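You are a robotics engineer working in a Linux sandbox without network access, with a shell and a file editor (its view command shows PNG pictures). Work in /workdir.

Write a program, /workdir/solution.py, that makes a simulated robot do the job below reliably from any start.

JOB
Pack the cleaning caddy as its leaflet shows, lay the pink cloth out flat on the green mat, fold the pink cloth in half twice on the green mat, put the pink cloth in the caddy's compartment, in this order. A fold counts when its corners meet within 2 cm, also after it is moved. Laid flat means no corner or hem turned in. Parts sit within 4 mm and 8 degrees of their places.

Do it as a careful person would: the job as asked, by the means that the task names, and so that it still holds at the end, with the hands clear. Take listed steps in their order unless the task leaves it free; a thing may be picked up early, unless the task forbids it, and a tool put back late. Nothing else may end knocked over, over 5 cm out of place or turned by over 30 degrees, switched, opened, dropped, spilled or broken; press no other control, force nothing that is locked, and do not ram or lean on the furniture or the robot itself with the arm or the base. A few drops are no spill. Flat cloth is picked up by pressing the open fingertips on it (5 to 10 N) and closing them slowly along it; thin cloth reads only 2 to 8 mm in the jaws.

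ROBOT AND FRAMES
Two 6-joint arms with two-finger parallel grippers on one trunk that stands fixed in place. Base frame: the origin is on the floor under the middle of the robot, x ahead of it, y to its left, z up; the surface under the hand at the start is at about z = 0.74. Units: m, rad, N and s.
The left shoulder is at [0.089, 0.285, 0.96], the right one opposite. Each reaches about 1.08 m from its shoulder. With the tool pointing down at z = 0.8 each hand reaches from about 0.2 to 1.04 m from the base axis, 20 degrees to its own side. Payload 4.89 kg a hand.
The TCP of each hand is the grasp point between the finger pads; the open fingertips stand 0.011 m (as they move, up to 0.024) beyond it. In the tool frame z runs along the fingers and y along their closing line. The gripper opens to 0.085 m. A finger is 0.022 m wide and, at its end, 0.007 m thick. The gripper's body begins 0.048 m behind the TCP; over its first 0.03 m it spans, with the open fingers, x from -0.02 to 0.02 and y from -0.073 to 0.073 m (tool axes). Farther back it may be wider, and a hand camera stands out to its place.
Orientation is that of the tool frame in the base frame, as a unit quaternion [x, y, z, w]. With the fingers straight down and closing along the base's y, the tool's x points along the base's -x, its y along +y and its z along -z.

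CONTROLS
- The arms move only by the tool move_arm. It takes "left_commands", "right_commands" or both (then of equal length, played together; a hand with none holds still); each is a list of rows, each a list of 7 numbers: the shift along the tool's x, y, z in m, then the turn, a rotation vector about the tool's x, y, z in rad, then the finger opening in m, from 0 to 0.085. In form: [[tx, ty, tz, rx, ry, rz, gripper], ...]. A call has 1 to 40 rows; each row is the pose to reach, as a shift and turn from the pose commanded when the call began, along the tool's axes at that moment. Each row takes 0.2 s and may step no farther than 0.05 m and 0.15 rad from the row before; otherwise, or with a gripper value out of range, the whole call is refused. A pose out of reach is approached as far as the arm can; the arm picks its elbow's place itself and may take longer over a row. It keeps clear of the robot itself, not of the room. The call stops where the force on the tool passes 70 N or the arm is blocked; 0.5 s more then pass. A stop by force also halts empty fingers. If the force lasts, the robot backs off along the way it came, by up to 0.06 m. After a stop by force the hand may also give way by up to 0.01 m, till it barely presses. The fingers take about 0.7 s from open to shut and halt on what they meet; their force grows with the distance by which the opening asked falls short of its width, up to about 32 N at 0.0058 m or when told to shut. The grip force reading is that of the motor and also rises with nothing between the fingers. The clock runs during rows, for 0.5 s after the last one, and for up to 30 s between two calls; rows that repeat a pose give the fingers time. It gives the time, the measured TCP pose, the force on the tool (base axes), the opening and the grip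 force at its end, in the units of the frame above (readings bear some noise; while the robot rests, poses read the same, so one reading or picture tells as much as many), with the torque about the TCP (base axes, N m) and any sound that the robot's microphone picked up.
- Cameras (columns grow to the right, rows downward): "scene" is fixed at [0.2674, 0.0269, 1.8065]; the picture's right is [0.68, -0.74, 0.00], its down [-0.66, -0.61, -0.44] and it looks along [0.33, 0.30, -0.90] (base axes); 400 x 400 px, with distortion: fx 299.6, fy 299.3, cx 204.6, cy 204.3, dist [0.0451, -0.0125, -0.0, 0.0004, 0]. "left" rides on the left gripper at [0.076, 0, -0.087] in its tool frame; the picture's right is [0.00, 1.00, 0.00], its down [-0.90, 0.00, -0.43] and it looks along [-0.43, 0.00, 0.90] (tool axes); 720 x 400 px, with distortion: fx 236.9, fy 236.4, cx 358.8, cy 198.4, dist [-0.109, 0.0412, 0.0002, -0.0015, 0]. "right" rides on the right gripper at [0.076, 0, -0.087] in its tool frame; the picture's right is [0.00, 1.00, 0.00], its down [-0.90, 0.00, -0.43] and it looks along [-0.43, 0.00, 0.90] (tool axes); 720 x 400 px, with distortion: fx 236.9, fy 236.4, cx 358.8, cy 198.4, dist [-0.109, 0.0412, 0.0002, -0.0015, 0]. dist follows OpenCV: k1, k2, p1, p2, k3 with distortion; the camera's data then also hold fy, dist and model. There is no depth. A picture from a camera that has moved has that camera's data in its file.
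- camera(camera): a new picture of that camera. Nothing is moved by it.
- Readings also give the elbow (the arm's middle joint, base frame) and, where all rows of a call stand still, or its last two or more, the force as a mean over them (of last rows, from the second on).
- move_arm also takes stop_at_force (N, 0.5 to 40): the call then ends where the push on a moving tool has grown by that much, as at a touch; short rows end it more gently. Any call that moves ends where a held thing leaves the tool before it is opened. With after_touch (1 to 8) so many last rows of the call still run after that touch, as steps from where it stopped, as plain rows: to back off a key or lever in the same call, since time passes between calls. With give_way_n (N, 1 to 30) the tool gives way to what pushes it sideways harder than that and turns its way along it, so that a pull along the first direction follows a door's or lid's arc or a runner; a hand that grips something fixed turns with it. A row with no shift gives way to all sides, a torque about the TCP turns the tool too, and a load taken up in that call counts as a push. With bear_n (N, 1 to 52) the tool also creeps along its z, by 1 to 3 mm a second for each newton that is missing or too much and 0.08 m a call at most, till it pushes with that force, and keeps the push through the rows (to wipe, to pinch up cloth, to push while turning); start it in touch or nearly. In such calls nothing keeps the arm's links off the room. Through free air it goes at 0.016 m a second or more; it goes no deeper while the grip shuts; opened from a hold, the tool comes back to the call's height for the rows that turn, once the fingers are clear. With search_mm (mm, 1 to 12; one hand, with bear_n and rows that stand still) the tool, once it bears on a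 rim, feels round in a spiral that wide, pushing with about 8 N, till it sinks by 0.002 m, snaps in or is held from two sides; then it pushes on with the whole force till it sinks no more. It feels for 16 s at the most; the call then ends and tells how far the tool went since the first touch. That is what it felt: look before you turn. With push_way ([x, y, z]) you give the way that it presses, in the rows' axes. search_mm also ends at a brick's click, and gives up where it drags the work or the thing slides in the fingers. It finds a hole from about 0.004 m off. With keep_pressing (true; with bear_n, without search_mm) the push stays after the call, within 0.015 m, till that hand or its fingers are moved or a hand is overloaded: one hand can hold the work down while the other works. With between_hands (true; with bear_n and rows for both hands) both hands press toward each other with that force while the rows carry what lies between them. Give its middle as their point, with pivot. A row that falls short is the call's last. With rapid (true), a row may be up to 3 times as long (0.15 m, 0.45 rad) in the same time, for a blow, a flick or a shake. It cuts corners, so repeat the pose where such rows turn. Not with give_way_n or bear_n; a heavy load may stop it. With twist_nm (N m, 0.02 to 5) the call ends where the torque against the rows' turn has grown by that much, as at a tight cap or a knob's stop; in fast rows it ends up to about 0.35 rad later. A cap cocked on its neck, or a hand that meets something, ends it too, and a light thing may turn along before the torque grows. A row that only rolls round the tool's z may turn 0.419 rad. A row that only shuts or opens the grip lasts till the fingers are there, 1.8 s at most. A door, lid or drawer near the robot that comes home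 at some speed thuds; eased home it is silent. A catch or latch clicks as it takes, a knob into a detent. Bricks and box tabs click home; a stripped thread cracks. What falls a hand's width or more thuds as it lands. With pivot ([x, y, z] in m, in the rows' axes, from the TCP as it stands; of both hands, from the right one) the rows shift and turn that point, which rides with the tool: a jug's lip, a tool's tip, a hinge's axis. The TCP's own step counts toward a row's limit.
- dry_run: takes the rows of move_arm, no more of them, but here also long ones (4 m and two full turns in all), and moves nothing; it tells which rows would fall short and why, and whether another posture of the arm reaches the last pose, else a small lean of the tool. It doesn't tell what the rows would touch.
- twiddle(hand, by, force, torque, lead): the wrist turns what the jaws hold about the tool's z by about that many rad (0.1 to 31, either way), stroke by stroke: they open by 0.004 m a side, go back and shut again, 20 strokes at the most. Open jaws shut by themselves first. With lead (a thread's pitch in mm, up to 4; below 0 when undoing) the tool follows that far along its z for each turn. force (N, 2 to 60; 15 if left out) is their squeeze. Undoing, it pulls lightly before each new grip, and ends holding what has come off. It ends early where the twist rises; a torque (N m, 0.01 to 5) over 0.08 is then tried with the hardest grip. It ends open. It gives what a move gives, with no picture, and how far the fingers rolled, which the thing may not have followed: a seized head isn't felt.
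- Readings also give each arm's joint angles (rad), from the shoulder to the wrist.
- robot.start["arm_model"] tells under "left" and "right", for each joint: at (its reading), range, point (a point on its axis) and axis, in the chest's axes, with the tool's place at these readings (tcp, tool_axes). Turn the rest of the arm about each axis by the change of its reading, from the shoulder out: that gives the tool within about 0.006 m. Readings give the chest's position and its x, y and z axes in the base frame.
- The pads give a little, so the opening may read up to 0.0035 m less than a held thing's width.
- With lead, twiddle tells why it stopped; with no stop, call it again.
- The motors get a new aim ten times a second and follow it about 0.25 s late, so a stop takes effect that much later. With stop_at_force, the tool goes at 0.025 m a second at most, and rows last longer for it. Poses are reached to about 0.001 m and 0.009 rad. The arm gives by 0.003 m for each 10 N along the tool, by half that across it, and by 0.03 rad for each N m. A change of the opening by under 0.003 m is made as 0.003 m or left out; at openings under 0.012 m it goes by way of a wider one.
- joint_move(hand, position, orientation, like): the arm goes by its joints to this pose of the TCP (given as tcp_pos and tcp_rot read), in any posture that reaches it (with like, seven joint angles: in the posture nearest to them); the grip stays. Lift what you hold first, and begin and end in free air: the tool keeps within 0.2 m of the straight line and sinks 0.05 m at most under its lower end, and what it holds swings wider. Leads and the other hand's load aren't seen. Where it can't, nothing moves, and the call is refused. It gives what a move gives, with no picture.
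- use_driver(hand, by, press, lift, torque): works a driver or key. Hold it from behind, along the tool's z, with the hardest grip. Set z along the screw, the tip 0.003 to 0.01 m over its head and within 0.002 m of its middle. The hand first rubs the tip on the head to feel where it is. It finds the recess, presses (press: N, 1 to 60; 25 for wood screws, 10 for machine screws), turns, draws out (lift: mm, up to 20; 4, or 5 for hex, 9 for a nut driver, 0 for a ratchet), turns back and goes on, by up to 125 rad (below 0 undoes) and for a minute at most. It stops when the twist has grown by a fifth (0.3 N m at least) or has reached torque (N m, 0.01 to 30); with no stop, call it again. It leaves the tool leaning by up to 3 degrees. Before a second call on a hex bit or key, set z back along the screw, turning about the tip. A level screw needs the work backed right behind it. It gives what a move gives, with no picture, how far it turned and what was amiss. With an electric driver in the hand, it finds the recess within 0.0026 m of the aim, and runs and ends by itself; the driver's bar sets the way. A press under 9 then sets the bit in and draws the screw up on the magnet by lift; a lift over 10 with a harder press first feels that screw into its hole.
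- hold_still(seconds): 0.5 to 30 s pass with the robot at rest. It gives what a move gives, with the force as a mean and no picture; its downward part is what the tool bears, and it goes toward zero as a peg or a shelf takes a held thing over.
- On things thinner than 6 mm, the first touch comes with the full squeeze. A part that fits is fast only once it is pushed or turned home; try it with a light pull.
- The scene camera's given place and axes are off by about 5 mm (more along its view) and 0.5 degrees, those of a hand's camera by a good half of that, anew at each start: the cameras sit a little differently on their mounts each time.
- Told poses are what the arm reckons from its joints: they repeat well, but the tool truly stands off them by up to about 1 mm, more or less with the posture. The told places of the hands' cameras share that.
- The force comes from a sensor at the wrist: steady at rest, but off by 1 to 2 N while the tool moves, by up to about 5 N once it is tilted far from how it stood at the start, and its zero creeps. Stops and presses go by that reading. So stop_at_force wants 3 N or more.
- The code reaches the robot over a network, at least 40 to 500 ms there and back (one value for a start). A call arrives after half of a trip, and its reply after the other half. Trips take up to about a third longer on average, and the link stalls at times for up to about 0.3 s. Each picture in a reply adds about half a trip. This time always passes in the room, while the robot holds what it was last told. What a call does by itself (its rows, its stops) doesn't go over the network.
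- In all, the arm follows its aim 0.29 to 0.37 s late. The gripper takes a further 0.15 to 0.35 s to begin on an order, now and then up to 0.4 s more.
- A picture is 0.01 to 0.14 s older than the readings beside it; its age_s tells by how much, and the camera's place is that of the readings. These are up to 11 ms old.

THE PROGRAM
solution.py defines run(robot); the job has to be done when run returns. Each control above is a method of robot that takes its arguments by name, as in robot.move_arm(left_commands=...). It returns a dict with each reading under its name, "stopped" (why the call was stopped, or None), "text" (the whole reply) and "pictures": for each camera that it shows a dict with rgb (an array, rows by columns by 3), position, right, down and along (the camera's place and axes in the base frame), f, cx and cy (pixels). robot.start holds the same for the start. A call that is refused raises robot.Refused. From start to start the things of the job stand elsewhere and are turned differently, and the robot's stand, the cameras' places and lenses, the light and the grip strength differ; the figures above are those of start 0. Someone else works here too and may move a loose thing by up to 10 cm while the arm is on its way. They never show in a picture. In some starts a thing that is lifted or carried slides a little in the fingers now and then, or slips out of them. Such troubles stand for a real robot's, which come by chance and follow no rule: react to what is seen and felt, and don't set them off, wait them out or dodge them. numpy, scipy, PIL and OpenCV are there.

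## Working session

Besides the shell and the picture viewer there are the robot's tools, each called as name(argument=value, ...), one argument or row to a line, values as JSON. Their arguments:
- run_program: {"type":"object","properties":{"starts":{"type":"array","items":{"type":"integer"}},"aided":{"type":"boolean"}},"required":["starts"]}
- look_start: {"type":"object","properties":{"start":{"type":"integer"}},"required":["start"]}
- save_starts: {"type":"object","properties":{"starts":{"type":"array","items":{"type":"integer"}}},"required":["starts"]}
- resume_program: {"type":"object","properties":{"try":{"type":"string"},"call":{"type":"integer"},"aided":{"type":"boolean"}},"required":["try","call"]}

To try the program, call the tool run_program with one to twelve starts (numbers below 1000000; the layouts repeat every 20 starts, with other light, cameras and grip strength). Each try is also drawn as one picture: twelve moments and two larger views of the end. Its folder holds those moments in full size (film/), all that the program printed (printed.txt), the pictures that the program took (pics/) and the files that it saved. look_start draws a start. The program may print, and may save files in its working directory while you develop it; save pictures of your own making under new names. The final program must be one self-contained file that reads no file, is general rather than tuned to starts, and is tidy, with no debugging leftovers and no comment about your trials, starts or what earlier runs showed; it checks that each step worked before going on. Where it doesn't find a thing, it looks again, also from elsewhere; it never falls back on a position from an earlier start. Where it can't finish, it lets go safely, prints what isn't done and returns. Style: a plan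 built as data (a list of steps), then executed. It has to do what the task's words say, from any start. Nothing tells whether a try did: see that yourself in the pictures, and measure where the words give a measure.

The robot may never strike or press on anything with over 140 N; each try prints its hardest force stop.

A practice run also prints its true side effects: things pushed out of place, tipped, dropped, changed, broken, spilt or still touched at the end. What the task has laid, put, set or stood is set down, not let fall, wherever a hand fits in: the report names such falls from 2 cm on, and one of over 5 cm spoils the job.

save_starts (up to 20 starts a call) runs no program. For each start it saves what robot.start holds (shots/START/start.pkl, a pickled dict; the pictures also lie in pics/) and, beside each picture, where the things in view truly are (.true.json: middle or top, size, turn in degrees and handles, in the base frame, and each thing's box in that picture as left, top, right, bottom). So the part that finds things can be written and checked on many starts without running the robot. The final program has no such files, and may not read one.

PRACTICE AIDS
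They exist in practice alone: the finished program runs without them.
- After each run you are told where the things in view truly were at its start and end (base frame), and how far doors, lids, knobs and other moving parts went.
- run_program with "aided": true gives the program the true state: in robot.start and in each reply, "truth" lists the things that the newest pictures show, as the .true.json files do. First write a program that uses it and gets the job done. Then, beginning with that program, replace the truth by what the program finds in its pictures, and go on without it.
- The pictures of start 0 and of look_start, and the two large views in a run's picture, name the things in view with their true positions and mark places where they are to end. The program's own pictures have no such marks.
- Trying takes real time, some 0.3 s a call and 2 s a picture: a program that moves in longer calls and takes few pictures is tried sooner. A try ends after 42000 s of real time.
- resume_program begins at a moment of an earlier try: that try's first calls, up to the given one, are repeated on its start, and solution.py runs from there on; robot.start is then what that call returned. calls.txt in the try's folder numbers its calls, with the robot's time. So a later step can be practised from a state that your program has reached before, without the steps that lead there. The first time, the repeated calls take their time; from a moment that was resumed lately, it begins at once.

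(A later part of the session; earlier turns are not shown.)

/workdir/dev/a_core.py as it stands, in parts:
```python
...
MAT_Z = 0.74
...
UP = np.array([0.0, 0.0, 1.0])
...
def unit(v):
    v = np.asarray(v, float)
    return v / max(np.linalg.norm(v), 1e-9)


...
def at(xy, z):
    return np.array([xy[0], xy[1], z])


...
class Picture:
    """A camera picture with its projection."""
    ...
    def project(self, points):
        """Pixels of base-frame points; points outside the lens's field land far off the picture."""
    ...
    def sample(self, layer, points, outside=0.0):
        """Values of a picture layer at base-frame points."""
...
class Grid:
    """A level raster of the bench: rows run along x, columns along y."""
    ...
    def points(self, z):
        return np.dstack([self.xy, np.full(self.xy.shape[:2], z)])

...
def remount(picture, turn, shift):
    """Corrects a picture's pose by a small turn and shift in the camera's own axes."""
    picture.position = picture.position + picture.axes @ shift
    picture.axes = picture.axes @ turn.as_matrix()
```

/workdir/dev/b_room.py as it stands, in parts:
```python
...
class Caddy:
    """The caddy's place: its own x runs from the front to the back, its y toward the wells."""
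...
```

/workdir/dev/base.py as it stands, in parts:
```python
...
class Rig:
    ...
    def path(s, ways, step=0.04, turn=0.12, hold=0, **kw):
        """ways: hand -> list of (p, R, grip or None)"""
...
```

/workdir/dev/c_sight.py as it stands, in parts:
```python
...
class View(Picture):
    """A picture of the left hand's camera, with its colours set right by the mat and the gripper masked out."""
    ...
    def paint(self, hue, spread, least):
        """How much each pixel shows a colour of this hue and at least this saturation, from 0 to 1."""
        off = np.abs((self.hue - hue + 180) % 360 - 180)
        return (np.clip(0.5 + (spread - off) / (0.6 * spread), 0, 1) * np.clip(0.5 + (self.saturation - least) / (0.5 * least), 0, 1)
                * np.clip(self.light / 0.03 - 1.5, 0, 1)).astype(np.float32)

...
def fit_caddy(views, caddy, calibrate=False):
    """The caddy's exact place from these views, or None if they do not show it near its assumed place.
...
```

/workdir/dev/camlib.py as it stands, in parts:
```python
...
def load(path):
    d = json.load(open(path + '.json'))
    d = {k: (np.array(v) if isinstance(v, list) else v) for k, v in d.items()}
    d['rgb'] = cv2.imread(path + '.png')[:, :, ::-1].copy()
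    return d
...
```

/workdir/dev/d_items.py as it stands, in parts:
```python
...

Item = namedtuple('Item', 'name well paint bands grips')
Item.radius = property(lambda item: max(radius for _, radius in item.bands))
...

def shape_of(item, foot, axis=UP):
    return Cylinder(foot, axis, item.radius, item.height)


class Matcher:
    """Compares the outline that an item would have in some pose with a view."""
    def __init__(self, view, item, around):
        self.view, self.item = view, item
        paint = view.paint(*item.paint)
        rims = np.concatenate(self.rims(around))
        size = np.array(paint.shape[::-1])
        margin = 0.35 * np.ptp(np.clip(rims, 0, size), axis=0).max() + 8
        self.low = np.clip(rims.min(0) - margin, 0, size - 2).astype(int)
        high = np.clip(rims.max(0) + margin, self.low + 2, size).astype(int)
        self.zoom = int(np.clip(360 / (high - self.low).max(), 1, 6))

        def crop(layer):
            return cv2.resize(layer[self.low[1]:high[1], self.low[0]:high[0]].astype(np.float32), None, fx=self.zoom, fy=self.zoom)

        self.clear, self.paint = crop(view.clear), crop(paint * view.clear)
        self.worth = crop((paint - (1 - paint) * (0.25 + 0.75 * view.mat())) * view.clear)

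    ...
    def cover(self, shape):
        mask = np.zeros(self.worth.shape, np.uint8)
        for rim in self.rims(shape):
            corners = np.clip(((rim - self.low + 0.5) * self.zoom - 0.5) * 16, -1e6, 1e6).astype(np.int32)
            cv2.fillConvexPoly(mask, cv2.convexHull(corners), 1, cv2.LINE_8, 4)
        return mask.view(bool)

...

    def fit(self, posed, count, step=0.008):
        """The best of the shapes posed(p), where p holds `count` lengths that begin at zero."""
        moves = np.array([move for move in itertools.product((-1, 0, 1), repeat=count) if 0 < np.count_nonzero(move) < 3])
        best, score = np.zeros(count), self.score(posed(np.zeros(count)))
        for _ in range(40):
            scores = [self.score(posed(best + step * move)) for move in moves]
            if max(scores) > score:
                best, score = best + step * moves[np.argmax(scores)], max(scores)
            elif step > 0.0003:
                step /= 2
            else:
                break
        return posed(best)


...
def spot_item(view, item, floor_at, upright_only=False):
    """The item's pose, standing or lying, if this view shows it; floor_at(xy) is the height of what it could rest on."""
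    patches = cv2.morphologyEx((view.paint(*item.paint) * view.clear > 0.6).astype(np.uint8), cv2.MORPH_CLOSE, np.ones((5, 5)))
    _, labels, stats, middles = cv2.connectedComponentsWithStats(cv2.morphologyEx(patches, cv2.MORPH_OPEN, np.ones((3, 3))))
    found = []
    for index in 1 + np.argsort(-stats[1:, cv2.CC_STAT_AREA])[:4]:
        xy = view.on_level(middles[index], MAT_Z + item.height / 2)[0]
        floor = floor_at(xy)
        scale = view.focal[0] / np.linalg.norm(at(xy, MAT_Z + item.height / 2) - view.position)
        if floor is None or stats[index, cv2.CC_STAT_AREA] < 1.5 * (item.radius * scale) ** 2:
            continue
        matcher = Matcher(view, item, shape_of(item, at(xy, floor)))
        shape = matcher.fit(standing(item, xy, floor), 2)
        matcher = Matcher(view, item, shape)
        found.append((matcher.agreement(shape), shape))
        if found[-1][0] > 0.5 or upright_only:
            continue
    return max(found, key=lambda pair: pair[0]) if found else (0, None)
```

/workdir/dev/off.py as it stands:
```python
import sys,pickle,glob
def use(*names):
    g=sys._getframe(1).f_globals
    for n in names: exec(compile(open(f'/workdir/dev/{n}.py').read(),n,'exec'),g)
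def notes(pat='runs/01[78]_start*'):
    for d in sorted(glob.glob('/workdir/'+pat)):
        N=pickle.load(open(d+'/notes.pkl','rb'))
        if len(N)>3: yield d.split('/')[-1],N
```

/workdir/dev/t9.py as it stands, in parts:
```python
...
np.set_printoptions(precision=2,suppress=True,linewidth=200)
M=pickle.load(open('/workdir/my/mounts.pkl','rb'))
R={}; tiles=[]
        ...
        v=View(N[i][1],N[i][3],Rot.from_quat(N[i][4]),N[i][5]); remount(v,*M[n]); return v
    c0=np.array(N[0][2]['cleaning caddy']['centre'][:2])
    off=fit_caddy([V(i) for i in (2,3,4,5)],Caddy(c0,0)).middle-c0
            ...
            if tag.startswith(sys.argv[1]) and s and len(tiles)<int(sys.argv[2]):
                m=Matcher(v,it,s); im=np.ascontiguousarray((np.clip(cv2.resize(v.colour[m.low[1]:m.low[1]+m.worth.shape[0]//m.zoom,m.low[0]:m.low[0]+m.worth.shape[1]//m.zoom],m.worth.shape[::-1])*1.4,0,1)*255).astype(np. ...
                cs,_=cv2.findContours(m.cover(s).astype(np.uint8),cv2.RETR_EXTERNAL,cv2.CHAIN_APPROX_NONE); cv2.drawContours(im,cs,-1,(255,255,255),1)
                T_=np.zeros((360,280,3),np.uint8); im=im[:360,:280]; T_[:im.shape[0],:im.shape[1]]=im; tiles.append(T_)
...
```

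View /workdir/my/a.png

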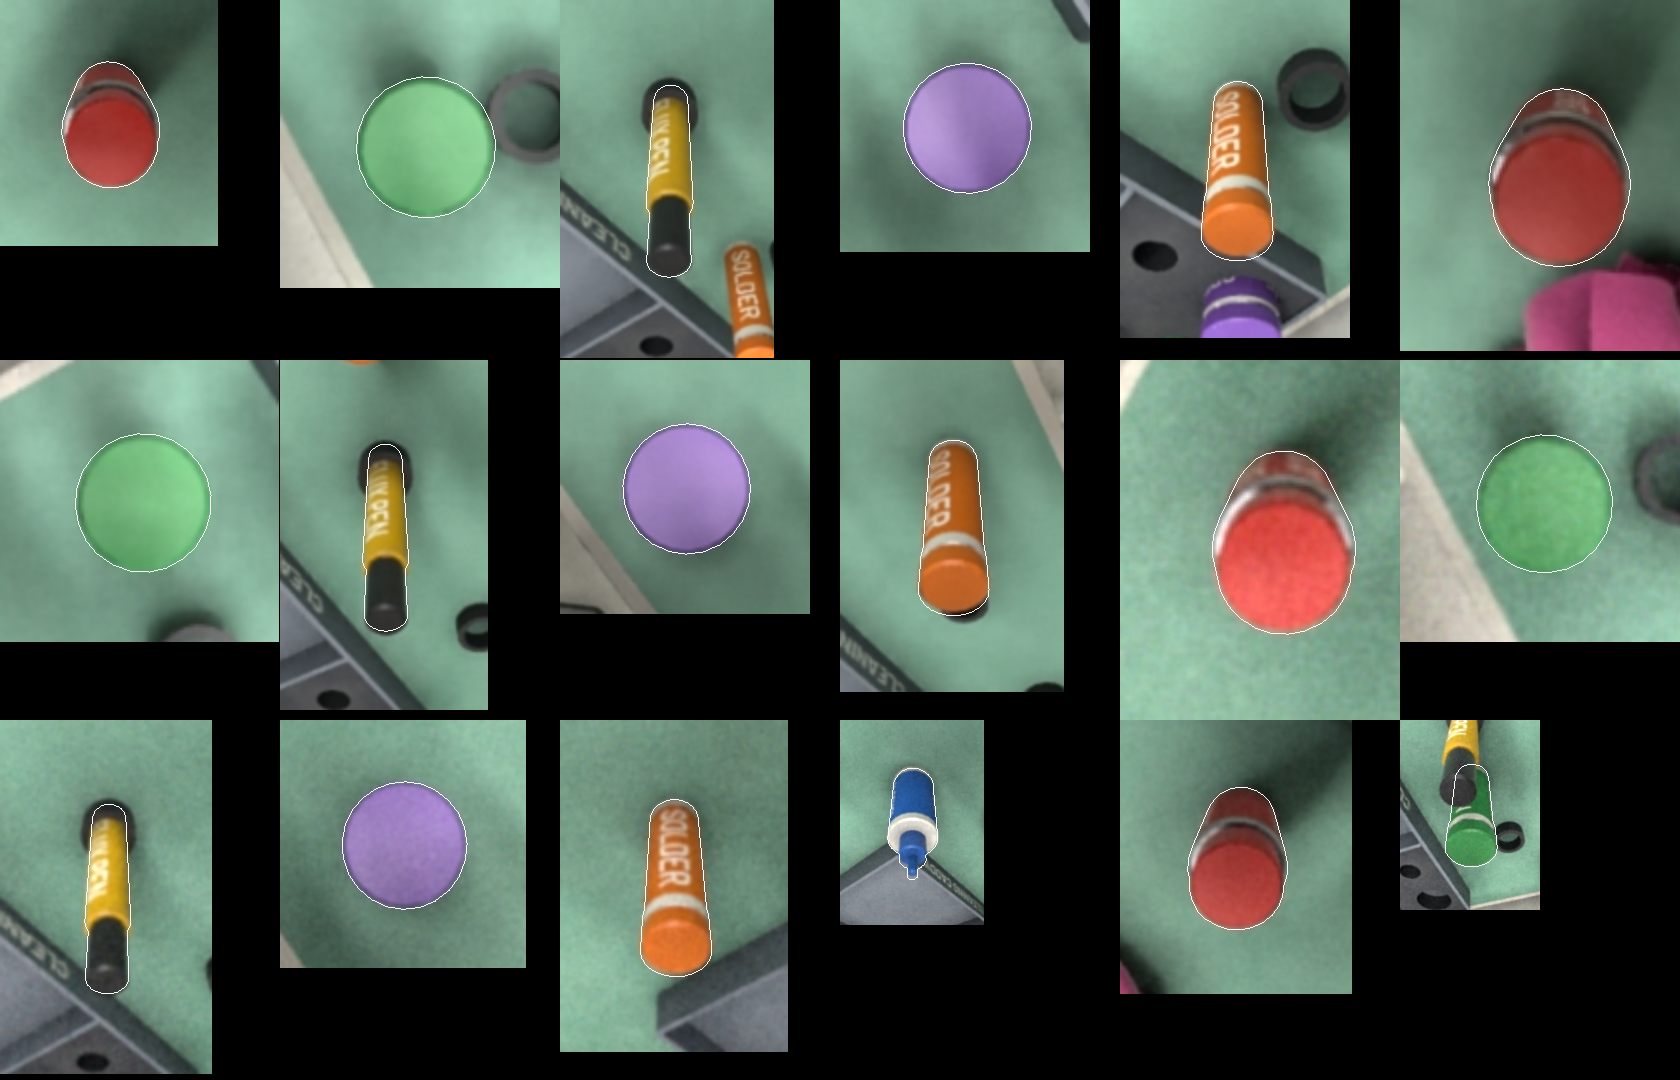

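```bash
cd /workdir; python3 - <<'E'
s=open('dev/d_items.py').read()
a=s.index("Item = namedtuple"); b=s.index("def shape_of")
s=s[:a]+'''Item = namedtuple('Item', 'name well paint grips bands')
Item.radius = property(lambda item: max(radius for _, radius, _ in item.bands))
Item.height = property(lambda item: item.bands[-1][0])
COLOURED, PLAIN = 1, 2

# As the leaflet shows them: the well's place in the caddy, the colour (hue, spread, least saturation),
# the heights to grip at and the shape (top, radius and look of each band, from the foot up).
ITEMS = (
    Item('alcohol bottle', (0.066, 0.130), (215, 20, 0.36), (0.058,),
         ((0.003, 0.017, PLAIN), (0.055, 0.017, COLOURED), (0.066, 0.017, PLAIN), (0.072, 0.012, PLAIN), (0.085, 0.0085, COLOURED), (0.098, 0.003, COLOURED))),
    Item('contact cleaner can', (0.066, 0.072), (2, 13, 0.36), (0.07, 0.085),
         ((0.078, 0.019, COLOURED), (0.084, 0.019, PLAIN), (0.104, 0.016, COLOURED))),
    Item('swab tube', (0.0, 0.130), (126, 12, 0.26), (0.065, 0.08),
         ((0.003, 0.015, PLAIN), (0.07, 0.015, COLOURED), (0.077, 0.015, PLAIN), (0.09, 0.016, COLOURED))),
    Item('flux pen', (0.0, 0.072), (50, 13, 0.36), (0.075, 0.1),
         ((0.01, 0.0085, PLAIN), (0.087, 0.0085, COLOURED), (0.118, 0.007, PLAIN))),
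    Item('grease pot', (-0.066, 0.130), (268, 22, 0.2), (0.055,),
         ((0.003, 0.021, PLAIN), (0.03, 0.021, COLOURED), (0.036, 0.021, PLAIN), (0.05, 0.022, COLOURED))),
    Item('solder tube', (-0.066, 0.072), (26, 11, 0.36), (0.065, 0.08),
         ((0.003, 0.011, PLAIN), (0.067, 0.011, COLOURED), (0.074, 0.011, PLAIN), (0.086, 0.0115, COLOURED))),
)


'''+s[b:]
a=s.index("        self.clear, self.paint = crop"); b=s.index("    def fit(")
s=s[:a]+'''        mat = (1 - paint) * view.mat()
        other = 1 - paint - mat
        self.clear, self.paint = crop(view.clear), crop(paint * view.clear)
        self.worth = {COLOURED: crop((paint - mat - 0.25 * other) * view.clear),
                      PLAIN: crop((0.4 * other - mat - 0.4 * paint) * view.clear)}

    def rims(self, shape):
        """The pixels of the lower and upper rim of each band."""
        first = unit(np.cross(shape.axis, [0.6, 0.7, 0.3]))
        angles = np.linspace(0, 2 * np.pi, 24, endpoint=False)[:, None]
        ring = np.cos(angles) * first + np.sin(angles) * np.cross(shape.axis, first)
        bottoms = (0,) + tuple(band[0] for band in self.item.bands)
        return self.view.project([np.concatenate([shape.foot + z * shape.axis + radius * ring for z in (bottom, top)])
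                                  for bottom, (top, radius, _) in zip(bottoms, self.item.bands)])

    def looks(self, shape):
        """Which band's look each pixel would show, the nearer bands drawn over the farther."""
        drawn = np.zeros(self.clear.shape, np.uint8)
        eye = (self.view.position - shape.foot) @ shape.axis
        for (top, _, look), rim in sorted(zip(self.item.bands, self.rims(shape)), key=lambda pair: -abs(eye - pair[0][0])):
            corners = np.clip(((rim - self.low + 0.5) * self.zoom - 0.5) * 16, -1e6, 1e6).astype(np.int32)
            cv2.fillConvexPoly(drawn, cv2.convexHull(corners), look, cv2.LINE_8, 4)
        return drawn

    def score(self, shape):
        drawn = self.looks(shape)
        return float(sum(worth[drawn == look].sum() for look, worth in self.worth.items()))

    def agreement(self, shape):
        """How well the item's colour in the view and in the drawing overlap, from 0 to 1."""
        drawn = self.looks(shape) == COLOURED
        return float(self.paint[drawn].sum() / (self.clear[drawn].sum() + self.paint[~drawn].sum() + 20 * self.zoom ** 2))

'''+s[b:]
s=s.replace("stats[index, cv2.CC_STAT_AREA] < 1.5 * (item.radius * scale) ** 2","stats[index, cv2.CC_STAT_AREA] < (0.009 * scale) ** 2")
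open('dev/d_items.py','w').write(s)
E
cat > dev/t10.py <<'E'
import sys,time; sys.path.insert(0,'/workdir/dev')
from off import *
use('a_core','b_room','c_sight','d_items')
np.set_printoptions(precision=2,suppress=True,linewidth=200)
M=pickle.load(open('/workdir/my/mounts.pkl','rb'))
S={it.name:[] for it in ITEMS}; names=[it.name for it in ITEMS]
for n,N in notes():
    def V(i):
        v=View(N[i][1],N[i][3],Rot.from_quat(N[i][4]),N[i][5]); remount(v,*M[n]); return v
    c0=np.array(N[0][2]['cleaning caddy']['centre'][:2])
    off=fit_caddy([V(i) for i in (2,3,4,5)],Caddy(c0,0)).middle-c0
    for i,(tag,pic,T,*_) in enumerate(N):
        if tag.split()[0] not in('calib','hover','around'): continue
        v=V(i)
        for k,it in enumerate(ITEMS):
            if tag!='calib' and names.index(tag.split(' ',1)[1])>k: continue
            s=shape_of(it,at(np.array(T[it.name]['centre'][:2])+off,MAT_Z)); d=np.linalg.norm(s.foot+0.05*UP-v.position)
            px=v.project(np.array([s.foot,s.foot+it.height*UP]))
            if d>0.25 or (px<20).any() or (px>[700,380]).any(): continue
            m=Matcher(v,it,s)
            if m.agreement(s)>0.55: m.view=type('X',(),{})(); m.view=Picture(pic); remount(m.view,*M[n]); S[it.name].append((m,s))
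for it in ITEMS:
    L=S[it.name][:40]
    def total(bands):
        t=0
        for m,s in L: m.item=it._replace(bands=bands); t+=m.score(s)/m.paint.sum()
        return t/len(L)
    B=[list(b) for b in it.bands]; best=total(B); b0=best
    for step in (0.002,0.001,0.0005,0.00025):
        go=True
        while go:
            go=False
            for i in range(len(B)):
                for j in (0,1):
                    for d in (step,-step):
                        C=[list(b) for b in B]; C[i][j]+=d
                        if C[i][j]<=0 or any(C[k][0]>=C[k+1][0] for k in range(len(C)-1)): continue
                        t=total(C)
                        if t>best+2e-4: B,best,go=C,t,True
    print(it.name,len(L),round(b0,3),round(best,3),[(round(a,4),round(b,4),c) for a,b,c in B])
E
time python3 dev/t10.py
```

```text
alcohol bottle 19 1.42 1.504 [(0.0093, 0.0155, 2), (0.063, 0.0168, 1), (0.0665, 0.017, 2), (0.07, 0.016, 2), (0.0825, 0.009, 1), (0.098, 0.003, 1)]
contact cleaner can 21 0.967 0.985 [(0.079, 0.0182, 1), (0.081, 0.019, 2), (0.1027, 0.0163, 1)]
swab tube 25 0.772 0.802 [(0.0055, 0.013, 2), (0.073, 0.0145, 1), (0.0795, 0.015, 2), (0.0885, 0.016, 1)]
flux pen 33 1.047 1.287 [(0.0118, 0.0128, 2), (0.0912, 0.0085, 1), (0.1175, 0.006, 2)]
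grease pot 37 0.922 0.967 [(0.004, 0.0205, 2), (0.033, 0.0205, 1), (0.0395, 0.02, 2), (0.0488, 0.022, 1)]
solder tube 39 0.888 0.969 [(0.006, 0.009, 2), (0.0708, 0.011, 1), (0.0767, 0.011, 2), (0.0857, 0.0115, 1)]
real	0m21.760s
user	0m29.351s
sys	0m0.822s
```

```bash
cd /workdir; python3 - <<'E'
s=open('dev/d_items.py').read()
a=s.index("ITEMS = ("); b=s.index("def shape_of")
s=s[:a]+'''ITEMS = (
    Item('alcohol bottle', (0.066, 0.130), (215, 20, 0.36), (0.058,),
         ((0.008, 0.0165, PLAIN), (0.063, 0.017, COLOURED), (0.07, 0.0165, PLAIN), (0.083, 0.009, COLOURED),
          (0.098, 0.003, COLOURED))),
    Item('contact cleaner can', (0.066, 0.072), (2, 13, 0.36), (0.07, 0.085),
         ((0.079, 0.0185, COLOURED), (0.081, 0.019, PLAIN), (0.103, 0.0163, COLOURED))),
    Item('swab tube', (0.0, 0.130), (126, 12, 0.26), (0.065, 0.08),
         ((0.005, 0.014, PLAIN), (0.073, 0.0147, COLOURED), (0.079, 0.015, PLAIN), (0.089, 0.016, COLOURED))),
    Item('flux pen', (0.0, 0.072), (50, 13, 0.36), (0.075, 0.1),
         ((0.011, 0.0085, PLAIN), (0.091, 0.0085, COLOURED), (0.118, 0.006, PLAIN))),
    Item('grease pot', (-0.066, 0.130), (268, 22, 0.2), (0.055,),
         ((0.004, 0.0205, PLAIN), (0.033, 0.0205, COLOURED), (0.039, 0.0205, PLAIN), (0.049, 0.022, COLOURED))),
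    Item('solder tube', (-0.066, 0.072), (26, 11, 0.36), (0.065, 0.08),
         ((0.005, 0.0105, PLAIN), (0.071, 0.011, COLOURED), (0.077, 0.011, PLAIN), (0.086, 0.0115, COLOURED))),
)


'''+s[b:]
open('dev/d_items.py','w').write(s)
s=open('dev/t9.py').read()
s=s.replace("m.worth.shape","m.clear.shape").replace("m.cover(s).astype(np.uint8)","(m.looks(s)>0).astype(np.uint8)")
open('dev/t9.py','w').write(s)
E
python3 dev/t9.py hover 18 | grep -v -A0 XXX
```

```text
('around', 'alcohol bottle') agree [0.82 0.8  0.91 0.9  0.93 0.79 0.82 0.73 0.86] 
      along [-0.3 -1.2 -0.3  0.5 -0.3 -0.3 -0.8  0.5  0.3] across [-0.5  1.  -0.2  0.5  0.8 -0.9  0.5 -0.8 -0.1] t 0.1
('around', 'contact cleaner can') agree [0.95 0.93 0.89 0.94 0.89 0.96 0.95 0.92 0.9 ] 
      along [-0.9 -0.7  0.3 -0.   1.1 -0.5 -0.3  0.6  0.3] across [ 0.6  0.2  0.6  0.6  0.1  0.1  0.7 -0.7  0.5] t 0.12
('around', 'flux pen') agree [0.84 0.79 0.82 0.86 0.83 0.82 0.78 0.82 0.86] 
      along [ 0.4  0.5  1.3  0.4  0.5  0.2  0.3 -0.8  0.7] across [ 1.2  0.4  0.5 -0.1  0.4  0.2 -0.3 -0.9  0.6] t 0.06
('around', 'grease pot') agree [0.96 0.96 0.95 0.88 0.96 0.96 0.96 0.9  0.86] 
      along [-0.3  1.1  0.1  0.3  0.3  0.8 -0.9  1.5 -0. ] across [ 0.4 -0.4 -0.7  0.9  0.7 -0.5 -0.2 -0.5  0.6] t 0.08
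('around', 'solder tube') agree [0.85 0.86 0.85 0.86 0.96 0.91 0.81 0.84 0.82] 
      along [-0.2  0.   1.   0.2 -0.1  0.7  0.2 -0.3  0.1] across [ 0.5  0.4  0.7 -0.5  0.4  0.   0.2 -0.5  0.9] t 0.13
('around', 'swab tube') agree [0.67 0.9  0.65 0.43 0.75 0.63 0.66 0.71 0.76] 
      along [-0.8  0.8  0.2 59.7 -0.3 -1.   0.1 -0.3  0.5] across [-0.1 -0.9  0.4 24.6  0.5  0.7  0.6  0.4  0.6] t 0.07
('hover', 'alcohol bottle') agree [0.85 0.85 0.83 0.87 0.86 0.74 0.8  0.81 0.82] 
      along [-0.  -1.2 -0.3  1.   0.1 -0.2 -0.5  0.6  0.5] across [-0.5  0.1 -0.1  0.3  0.5 -0.9  0.3 -0.1 -0.1] t 0.08
('hover', 'contact cleaner can') agree [0.9  0.88 0.86 0.89 0.89 0.9  0.89 0.88 0.88] 
      along [-0.4 -0.5  0.8  0.4  0.5 -0.2 -0.6  0.7  0.6] across [ 0.3  0.4  0.3  0.8  0.1  0.3  0.5 -0.2  0.3] t 0.08
('hover', 'flux pen') agree [0.81 0.8  0.8  0.83 0.81 0.81 0.75 0.81 0.81] 
      along [-0.3 -0.6  0.9  0.1 -0.2  0.3  0.   0.3  0.3] across [ 0.7  0.3  0.4 -0.3  0.3  0.1 -0.3  0.   0.4] t 0.06
('hover', 'grease pot') agree [0.95 0.95 0.94 0.89 0.95 0.95 0.96 0.9  0.86] 
      along [-0.7  1.2 -0.   0.   0.3  0.8 -0.8  0.6 -0.1] across [ 0.6 -0.3 -0.6  0.8  0.4 -0.8 -0.1 -0.4  0.6] t 0.07
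('hover', 'solder tube') agree [0.88 0.88 0.87 0.88 0.93 0.91 0.83 0.86 0.84] 
      along [ 0.   0.3  0.7 -0.2  0.2  0.4  0.2 -0.6  0.3] across [ 0.2  0.3  0.7 -0.5  0.1 -0.1  0.  -0.4  0.4] t 0.07
('hover', 'swab tube') agree [0.94 0.94 0.91 0.73 0.94 0.93 0.89 0.94 0.8 ] 
      along [-0.6  0.7  0.1 -0.3 -0.  -0.4 -0.1 -1.1  1.1] across [ 0.1 -0.9 -0.   0.1  0.6  0.6  0.2 -0.2  1.1] t 0.07
('survey', 'alcohol bottle') agree [0.78 0.61 0.76 0.55 0.65 0.71 0.77 0.8  0.52] 
      along [-2.8  0.  -0.1 -0.7 -0.3 -0.5 -0.1  0.9 -1. ] across [ 1.5  0.7  0.4  0.6  0.3 -0.2 -0.9 -0.5 -0.1] t 0.21
('survey', 'contact cleaner can') agree [0.8  0.77 0.85 0.79 0.86 0.78 0.73 0.8  0.84] 
      along [1.4 2.1 0.  1.3 0.2 0.6 1.9 0.7 0.7] across [ 0.7  0.4  0.5 -0.3  0.4  0.3  0.7 -0.9  0.5] t 0.07
('survey', 'flux pen') agree [0.65 0.58 0.61 0.8  0.69 0.65 0.66 0.7  0.75] 
      along [-0.3 -0.7  0.4 -0.1 -0.4  0.4 -1.4 -0.1 -0.5] across [ 0.1  0.2 -0.2  1.6 -0.2 -0.  -0.4 -0.3 -0.2] t 0.22
('survey', 'grease pot') agree [0.89 0.82 0.8  0.85 0.87 0.89 0.79 0.74 0.78] 
      along [ 1.3  0.9  1.3  0.2  0.2 -0.4  1.6  1.5  1.2] across [ 0.9  0.7  0.9  1.9  0.1  0.5  0.4  0.1 -0.3] t 0.07
('survey', 'solder tube') agree [0.85 0.82 0.79 0.   0.86 0.85 0.8  0.82 0.  ] 
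      along [ -1.8   0.4   0.2  57.7  -0.9  -0.1   0.5  -0.2 -17.5] across [  -0.2    1.1   -0.2 -127.6    0.1    0.1   -0.4    0.   138.9] t 0.06
('survey', 'swab tube') agree [0.81 0.82 0.77 0.81 0.88 0.82 0.8  0.81 0.83] 
      along [-1.2 -0.7 -0.5 -0.6 -0.6 -0.4  0.7  0.7 -1.1] across [ 0.3 -0.4  0.6  1.7  0.2 -0.1 -1.2 -1.7 -0.5] t 0.07
('survey2', 'alcohol bottle') agree [0.61 0.6  0.78 0.6  0.72 0.72 0.78 0.82 0.47] 
      along [-3.4 -0.6 -0.  -0.1 -0.3 -0.8 -0.9  0.2 -0.7] across [ 2.2  0.2  0.4  1.1  0.3 -0.7  0.1 -0.6  0.3] t 0.16
('survey2', 'contact cleaner can') agree [0.82 0.79 0.84 0.83 0.88 0.79 0.76 0.74 0.72] 
      along [0.4 1.3 0.2 1.9 0.4 0.3 0.1 0.6 1.2] across [ 0.4  0.   0.7  0.3  0.6  0.1  0.8  0.3 -0. ] t 0.08
('survey2', 'flux pen') agree [0.72 0.7  0.68 0.69 0.71 0.71 0.69 0.7  0.67] 
      along [-0.9  0.1 -0.3 -0.2 -0.  -0.1 -0.8 -0.2  0.1] across [ 0.1  0.  -0.7  0.5 -0.3 -0.2 -0.3 -0.7 -0.6] t 0.24
('survey2', 'grease pot') agree [0.88 0.82 0.82 0.91 0.86 0.89 0.78 0.73 0.79] 
      along [ 0.3  0.4  1.   0.9  0.1 -0.4  1.   0.9  1.3] across [ 1.3  0.1  0.9  0.9  0.   0.2  0.6  0.6 -0.7] t 0.07
('survey2', 'solder tube') agree [0.88 0.88 0.82 0.88 0.87 0.86 0.85 0.85 0.73] 
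      along [-1.8  0.4  0.3 -1.1 -0.6 -0.3 -0.4 -0.1  0. ] across [ 0.4  0.5 -0.1  1.5 -0.1  0.   0.2 -0.1  0.2] t 0.08
('survey2', 'swab tube') agree [0.84 0.84 0.81 0.79 0.88 0.84 0.83 0.7  0.81] 
      along [-1.2 -0.2  0.  -0.8 -0.7 -0.7 -0.5 -0.6 -0.5] across [ 0.3  0.2  0.4  1.2  0.1 -0.1  1.2 -2.  -0.7] t 0.07
```

```bash
cd /workdir; cat > dev/t11.py <<'E'
import sys,time; sys.path.insert(0,'/workdir/dev')
from off import *
use('a_core','b_room','c_sight','d_items')
np.set_printoptions(precision=1,suppress=True,linewidth=200)
M=pickle.load(open('/workdir/my/mounts.pkl','rb'))
R={}
rng=np.random.default_rng(0)
for n,N in notes():
    def V(i):
        v=View(N[i][1],N[i][3],Rot.from_quat(N[i][4]),N[i][5]); remount(v,*M[n]); return v
    c0=np.array(N[0][2]['cleaning caddy']['centre'][:2])
    cad=fit_caddy([V(i) for i in (2,3,4,5)],Caddy(c0,0)); off=cad.middle-c0
    tags=[x[0] for x in N]
    for it in ITEMS:
        i=tags.index('around '+it.name); foot=at(np.array(N[i][2][it.name]['centre'][:2])+off,MAT_Z)
        back=Rot.from_quat(N[i][4]).inv(); of=back.apply(foot-N[i][3]); of[1]=0; oa=back.apply(UP)
        for tag in ('lifted','over'):
            j=tags.index(tag+' '+it.name); v=V(j); Rj=Rot.from_quat(N[j][4]); tcp=N[j][3]
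            exp=shape_of(it,tcp+Rj.apply(of),Rj.apply(oa)); side=np.cross(Rj.apply([0,1,0]),exp.axis)
            p0=rng.uniform(-1,1,3)*[0.004,0.008,0.008]
            def posed(p):
                p=p+p0; top=exp.foot+exp.axis*0.08+side*p[0]; ax=unit(exp.axis*0.08+side*(p[0]-p[2]))
                return shape_of(it,top-ax*(0.08+p[1]),ax)
            m=Matcher(v,it,exp); t=time.time(); s=m.fit(posed,3,0.004); t=time.time()-t
            k=fit_caddy([v],cad); ct=np.array(N[j][2]['cleaning caddy']['centre'][:2])
            R.setdefault((it.name,tag),[]).append(((s.foot-exp.foot)@side*1000,(s.foot-exp.foot)@exp.axis*1000,np.degrees((s.axis-exp.axis)@side),m.agreement(s)*10,m.agreement(exp)*10,np.linalg.norm(k.middle-off-ct)*1000 if k else -1,t))
for k,v in R.items():
    v=np.array(v); print(k,'x',v[:,0],'z',v[:,1],'\n     tilt',v[:,2],'agree',v[:,3].min().round(1),v[:,4].min().round(1),'caddy',v[:,5],v[:,6].mean().round(2))
E
python3 dev/t11.py
```

```text
('alcohol bottle', 'lifted') x [-1.6  6.2 -1.8  2.3 -2.3  0.5 -1.4 -1.5  1. ] z [ 0.7  5.3 -3.3 -0.1 -0.  -1.7 -2.1 -2.   2.8] 
     tilt [ 1.2 -5.   1.3 -2.3  1.1 -0.4  0.3  1.7 -5.1] agree 6.7 6.4 caddy [ 2.3  0.9 -1.   2.1  1.2 -1.   1.1 -1.  -1. ] 0.1
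('alcohol bottle', 'over') x [ 3.9 -4.8 -6.4  2.  -6.4 -9.1 -5.8 -5.7  1.1] z [4.1 5.9 7.8 0.6 4.5 5.  3.5 8.9 0.4] 
     tilt [-3.2  2.8  4.6 -2.9  3.8  7.9  2.9  4.1 -2.3] agree 6.7 7.1 caddy [-1.  -1.   0.8  0.9  0.2  0.9  1.   1.   0.4] 0.1
('contact cleaner can', 'lifted') x [-0.1  0.5  0.6  2.1 -0.7  0.7 -1.1  1.3  2. ] z [ -6.2  -5.7   2.6  -4.5   5.9 -12.5  14.7  -2.1  -0.4] 
     tilt [ 0.6  0.2 -0.7 -0.  -4.2  1.2 -1.8  0.3 -0.1] agree 8.6 8.4 caddy [-1.   1.  -1.   1.7 -1.   0.3  0.3 -1.   0.8] 0.08
('contact cleaner can', 'over') x [-0.7 -2.2 -2.4  0.1  0.6 -0.9 -0.3 -0.8 -3.9] z [ 2.7  2.9  1.6  0.8  2.4 -4.3 -7.9 -5.9  5.3] 
     tilt [ 0.1  1.   1.7  0.2 -2.3  1.   0.9  1.9 -1.2] agree 8.4 8.5 caddy [ 0.4 -1.   0.7  1.2 -1.   0.9  0.4  1.7  0.3] 0.08
('swab tube', 'lifted') x [ -7.9   2.8 -11.9  -1.3  -4.2   6.1  17.  -12.9   2.4] z [ -1.2  -6.9 -62.4   0.9  -1.2   1.8  -0.4  -0.6  -1.3] 
     tilt [  4.9  -3.5   3.9   0.    2.7  -4.3 -11.6   8.3   0.6] agree 5.3 5.2 caddy [ 1.5  0.6  0.3 -1.   0.8  1.2  0.5  0.9  1. ] 0.1
('swab tube', 'over') x [ -8.3 -19.   -2.6  -2.1  -1.5  17.2  -3.8  -2.4   2.2] z [-57.8   2.8   1.2   0.9 -52.7   3.2 -57.9 -40.8  -1.1] 
     tilt [ -0.5  12.2   1.5   0.3  -4.2 -12.1  -3.5  -3.6   0.3] agree 5.9 5.2 caddy [ 1.3 -1.   0.2  1.   0.7  1.1  1.3  0.6  1.1] 0.1
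('flux pen', 'lifted') x [ -6.8  -5.6  -7.2  -5.4 -12.7 -12.3  -7.4 -10.8  -7.9] z [-3.3 -2.9 -2.6 -5.2 -3.8 -2.  -2.3 -4.6 -7.5] 
     tilt [ 8.5  6.4 10.5  7.  16.8 11.5  8.7 12.4 13.4] agree 7.6 7.1 caddy [1.  0.6 1.2 0.3 0.6 0.7 0.9 1.4 0.7] 0.08
('flux pen', 'over') x [ -9.6 -10.   -9.1  -9.   -8.9  -9.4  -9.6 -10.   -9.2] z [-2.3 -2.2 -4.4  1.6 -1.8 -1.9 -2.4 -1.3 -1.3] 
     tilt [10.7  8.9 14.9  4.1  7.9  8.4 10.7 10.2  7.5] agree 7.8 7.1 caddy [-1.  -1.  -1.   1.1 -1.  -1.  -1.   0.5  0.3] 0.09
('grease pot', 'lifted') x [13.  -1.   0.3  1.4 -2.   2.7 10.4  0.2  1.6] z [-2.5 -1.4 -2.3  0.5 -1.6 -0.3  0.6  1.5 -1.8] 
     tilt [-18.   -0.9  -0.8  -0.3   1.8  -5.2 -15.4  -0.1   1.2] agree 8.6 8.2 caddy [ 0.7  0.9  0.7  1.4  0.3  0.5  1.3  1.5 -1. ] 0.09
('grease pot', 'over') x [-1.5  1.4 -4.7 -2.9 -0.6  0.8 -4.4  0.1 -3.9] z [ 3.   2.5  2.7  2.   0.4  3.1 -0.5 -0.   1.9] 
     tilt [ 1.  -2.6  6.   2.  -0.3 -2.4  4.6  0.9  2.2] agree 8.4 8.5 caddy [-1.   1.   0.1 -1.   0.4  0.5  1.  -1.  -1. ] 0.07
('solder tube', 'lifted') x [-1.1  3.3  2.7  1.8 -5.2  2.   0.8  1.5  3. ] z [ 4.9 -2.1 -1.3 -1.9  1.4 -0.7  0.9 -2.6 -3.8] 
     tilt [-3.1  0.9  0.5 -0.1  3.5 -1.1 -2.2  0.5  1.1] agree 8.1 7.9 caddy [-1.   0.6  1.1 -1.  -1.  -1.  -1.   0.6  0.8] 0.08
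('solder tube', 'over') x [-0.6 -0.8 -0.1 -0.9  3.   0.1  2.5 -1.7 -1.1] z [-1.4  2.5 -1.1 -0.6  4.3 -0.9 -2.1  1.3  1.1] 
     tilt [ 1.7 -2.1  1.6  0.7 -2.5  0.9  0.2 -0.5  0.2] agree 8.0 7.9 caddy [-1.  -1.  -1.   1.   0.9 -1.  -1.   0.5  0.3] 0.08
```

```bash
cd /workdir; cat > dev/t12.py <<'E'
import sys,time; sys.path.insert(0,'/workdir/dev')
from off import *
use('a_core','b_room','c_sight','d_items')
np.set_printoptions(precision=3,suppress=True,linewidth=200)
M=pickle.load(open('/workdir/my/mounts.pkl','rb'))
ims=[]
for n,N in notes():
    def V(i):
        v=View(N[i][1],N[i][3],Rot.from_quat(N[i][4]),N[i][5]); remount(v,*M[n]); return v
    o=np.array(N[0][2]['cleaning caddy']['centre'][:2])-[0.71,0.435]
    g=Grid((0.7,0.15),np.array([0.45,0.7]),0.002); v=V(0)
    mat=v.sample(v.mat()*v.clear,g.points(MAT_Z))>0.5
    x,y=g.xy[:,0,0],g.xy[0,:,1]
    left=y[mat.sum(0)*g.cell>0.1].max(); front=x[mat.sum(1)*g.cell>0.25].min()
    back=x[mat[:,(y>left-0.45)&(y<left-0.1)].sum(1)*g.cell>0.12].max()
    print(n,np.array([front-o[0],left-o[1],back-o[0]]))
    if len(ims)<2:
        im=(np.clip(v.sample(v.colour,g.points(MAT_Z))*1.3,0,1)*255).astype(np.uint8)[:,:,::-1].copy()
        for a in np.arange(0.3,1.15,0.1): r=int((a+o[0]-g.low[0])/g.cell); cv2.line(im,(0,r),(999,r),(0,255,255),1)
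        for a in np.arange(-0.5,0.85,0.1): r=int((a+o[1]-g.low[1])/g.cell); cv2.line(im,(r,0),(r,999),(0,255,255) if abs(a)>.01 else (0,0,255),1)
        ims.append(im[::-1,::-1])
cv2.imwrite('/workdir/my/a.png',np.hstack(ims))
E
python3 dev/t12.py; python3 - <<'E'
import pickle
for s in range(0,20,3):
    d=pickle.load(open(f'/workdir/shots/{s}/start.pkl','rb')); print(s,d['left_tcp_pos'],d['right_tcp_pos'],d['left_tcp_rot'])
E
```

```text
017_start0 [0.46  0.626 0.866]
017_start3 [0.458 0.626 0.906]
018_start1 [0.458 0.628 0.926]
018_start12 [0.5   0.626 0.872]
018_start13 [0.456 0.626 0.87 ]
018_start2 [0.456 0.628 0.888]
018_start6 [0.458 0.626 0.912]
018_start7 [0.456 0.628 0.89 ]
018_start9 [0.458 0.624 0.9  ]
0 [0.5218, 0.3835, 1.0638] [0.5606, -0.0115, 1.0177] [0.0, 1.0, 0.0, 0.002]
3 [0.4872, 0.4225, 1.0739] [0.6247, -0.162, 1.0756] [0.0, 1.0, 0.0, 0.0]
6 [0.5062, 0.4713, 1.0508] [0.5598, -0.0359, 1.072] [0.0, 1.0, 0.0, 0.0]
9 [0.421, 0.4556, 1.0433] [0.5573, 0.0612, 1.0215] [0.0, 1.0, 0.0, 0.0]
12 [0.5002, 0.5366, 1.0751] [0.5602, 0.012, 1.0837] [-0.002, 1.0, -0.001, 0.0]
15 [0.4827, 0.3485, 1.0134] [0.5573, -0.0626, 1.0153] [0.0, 1.0, 0.0, 0.0]
18 [0.5239, 0.452, 1.0783] [0.5609, -0.0031, 1.0238] [0.0, 1.0, 0.0, 0.0]
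```

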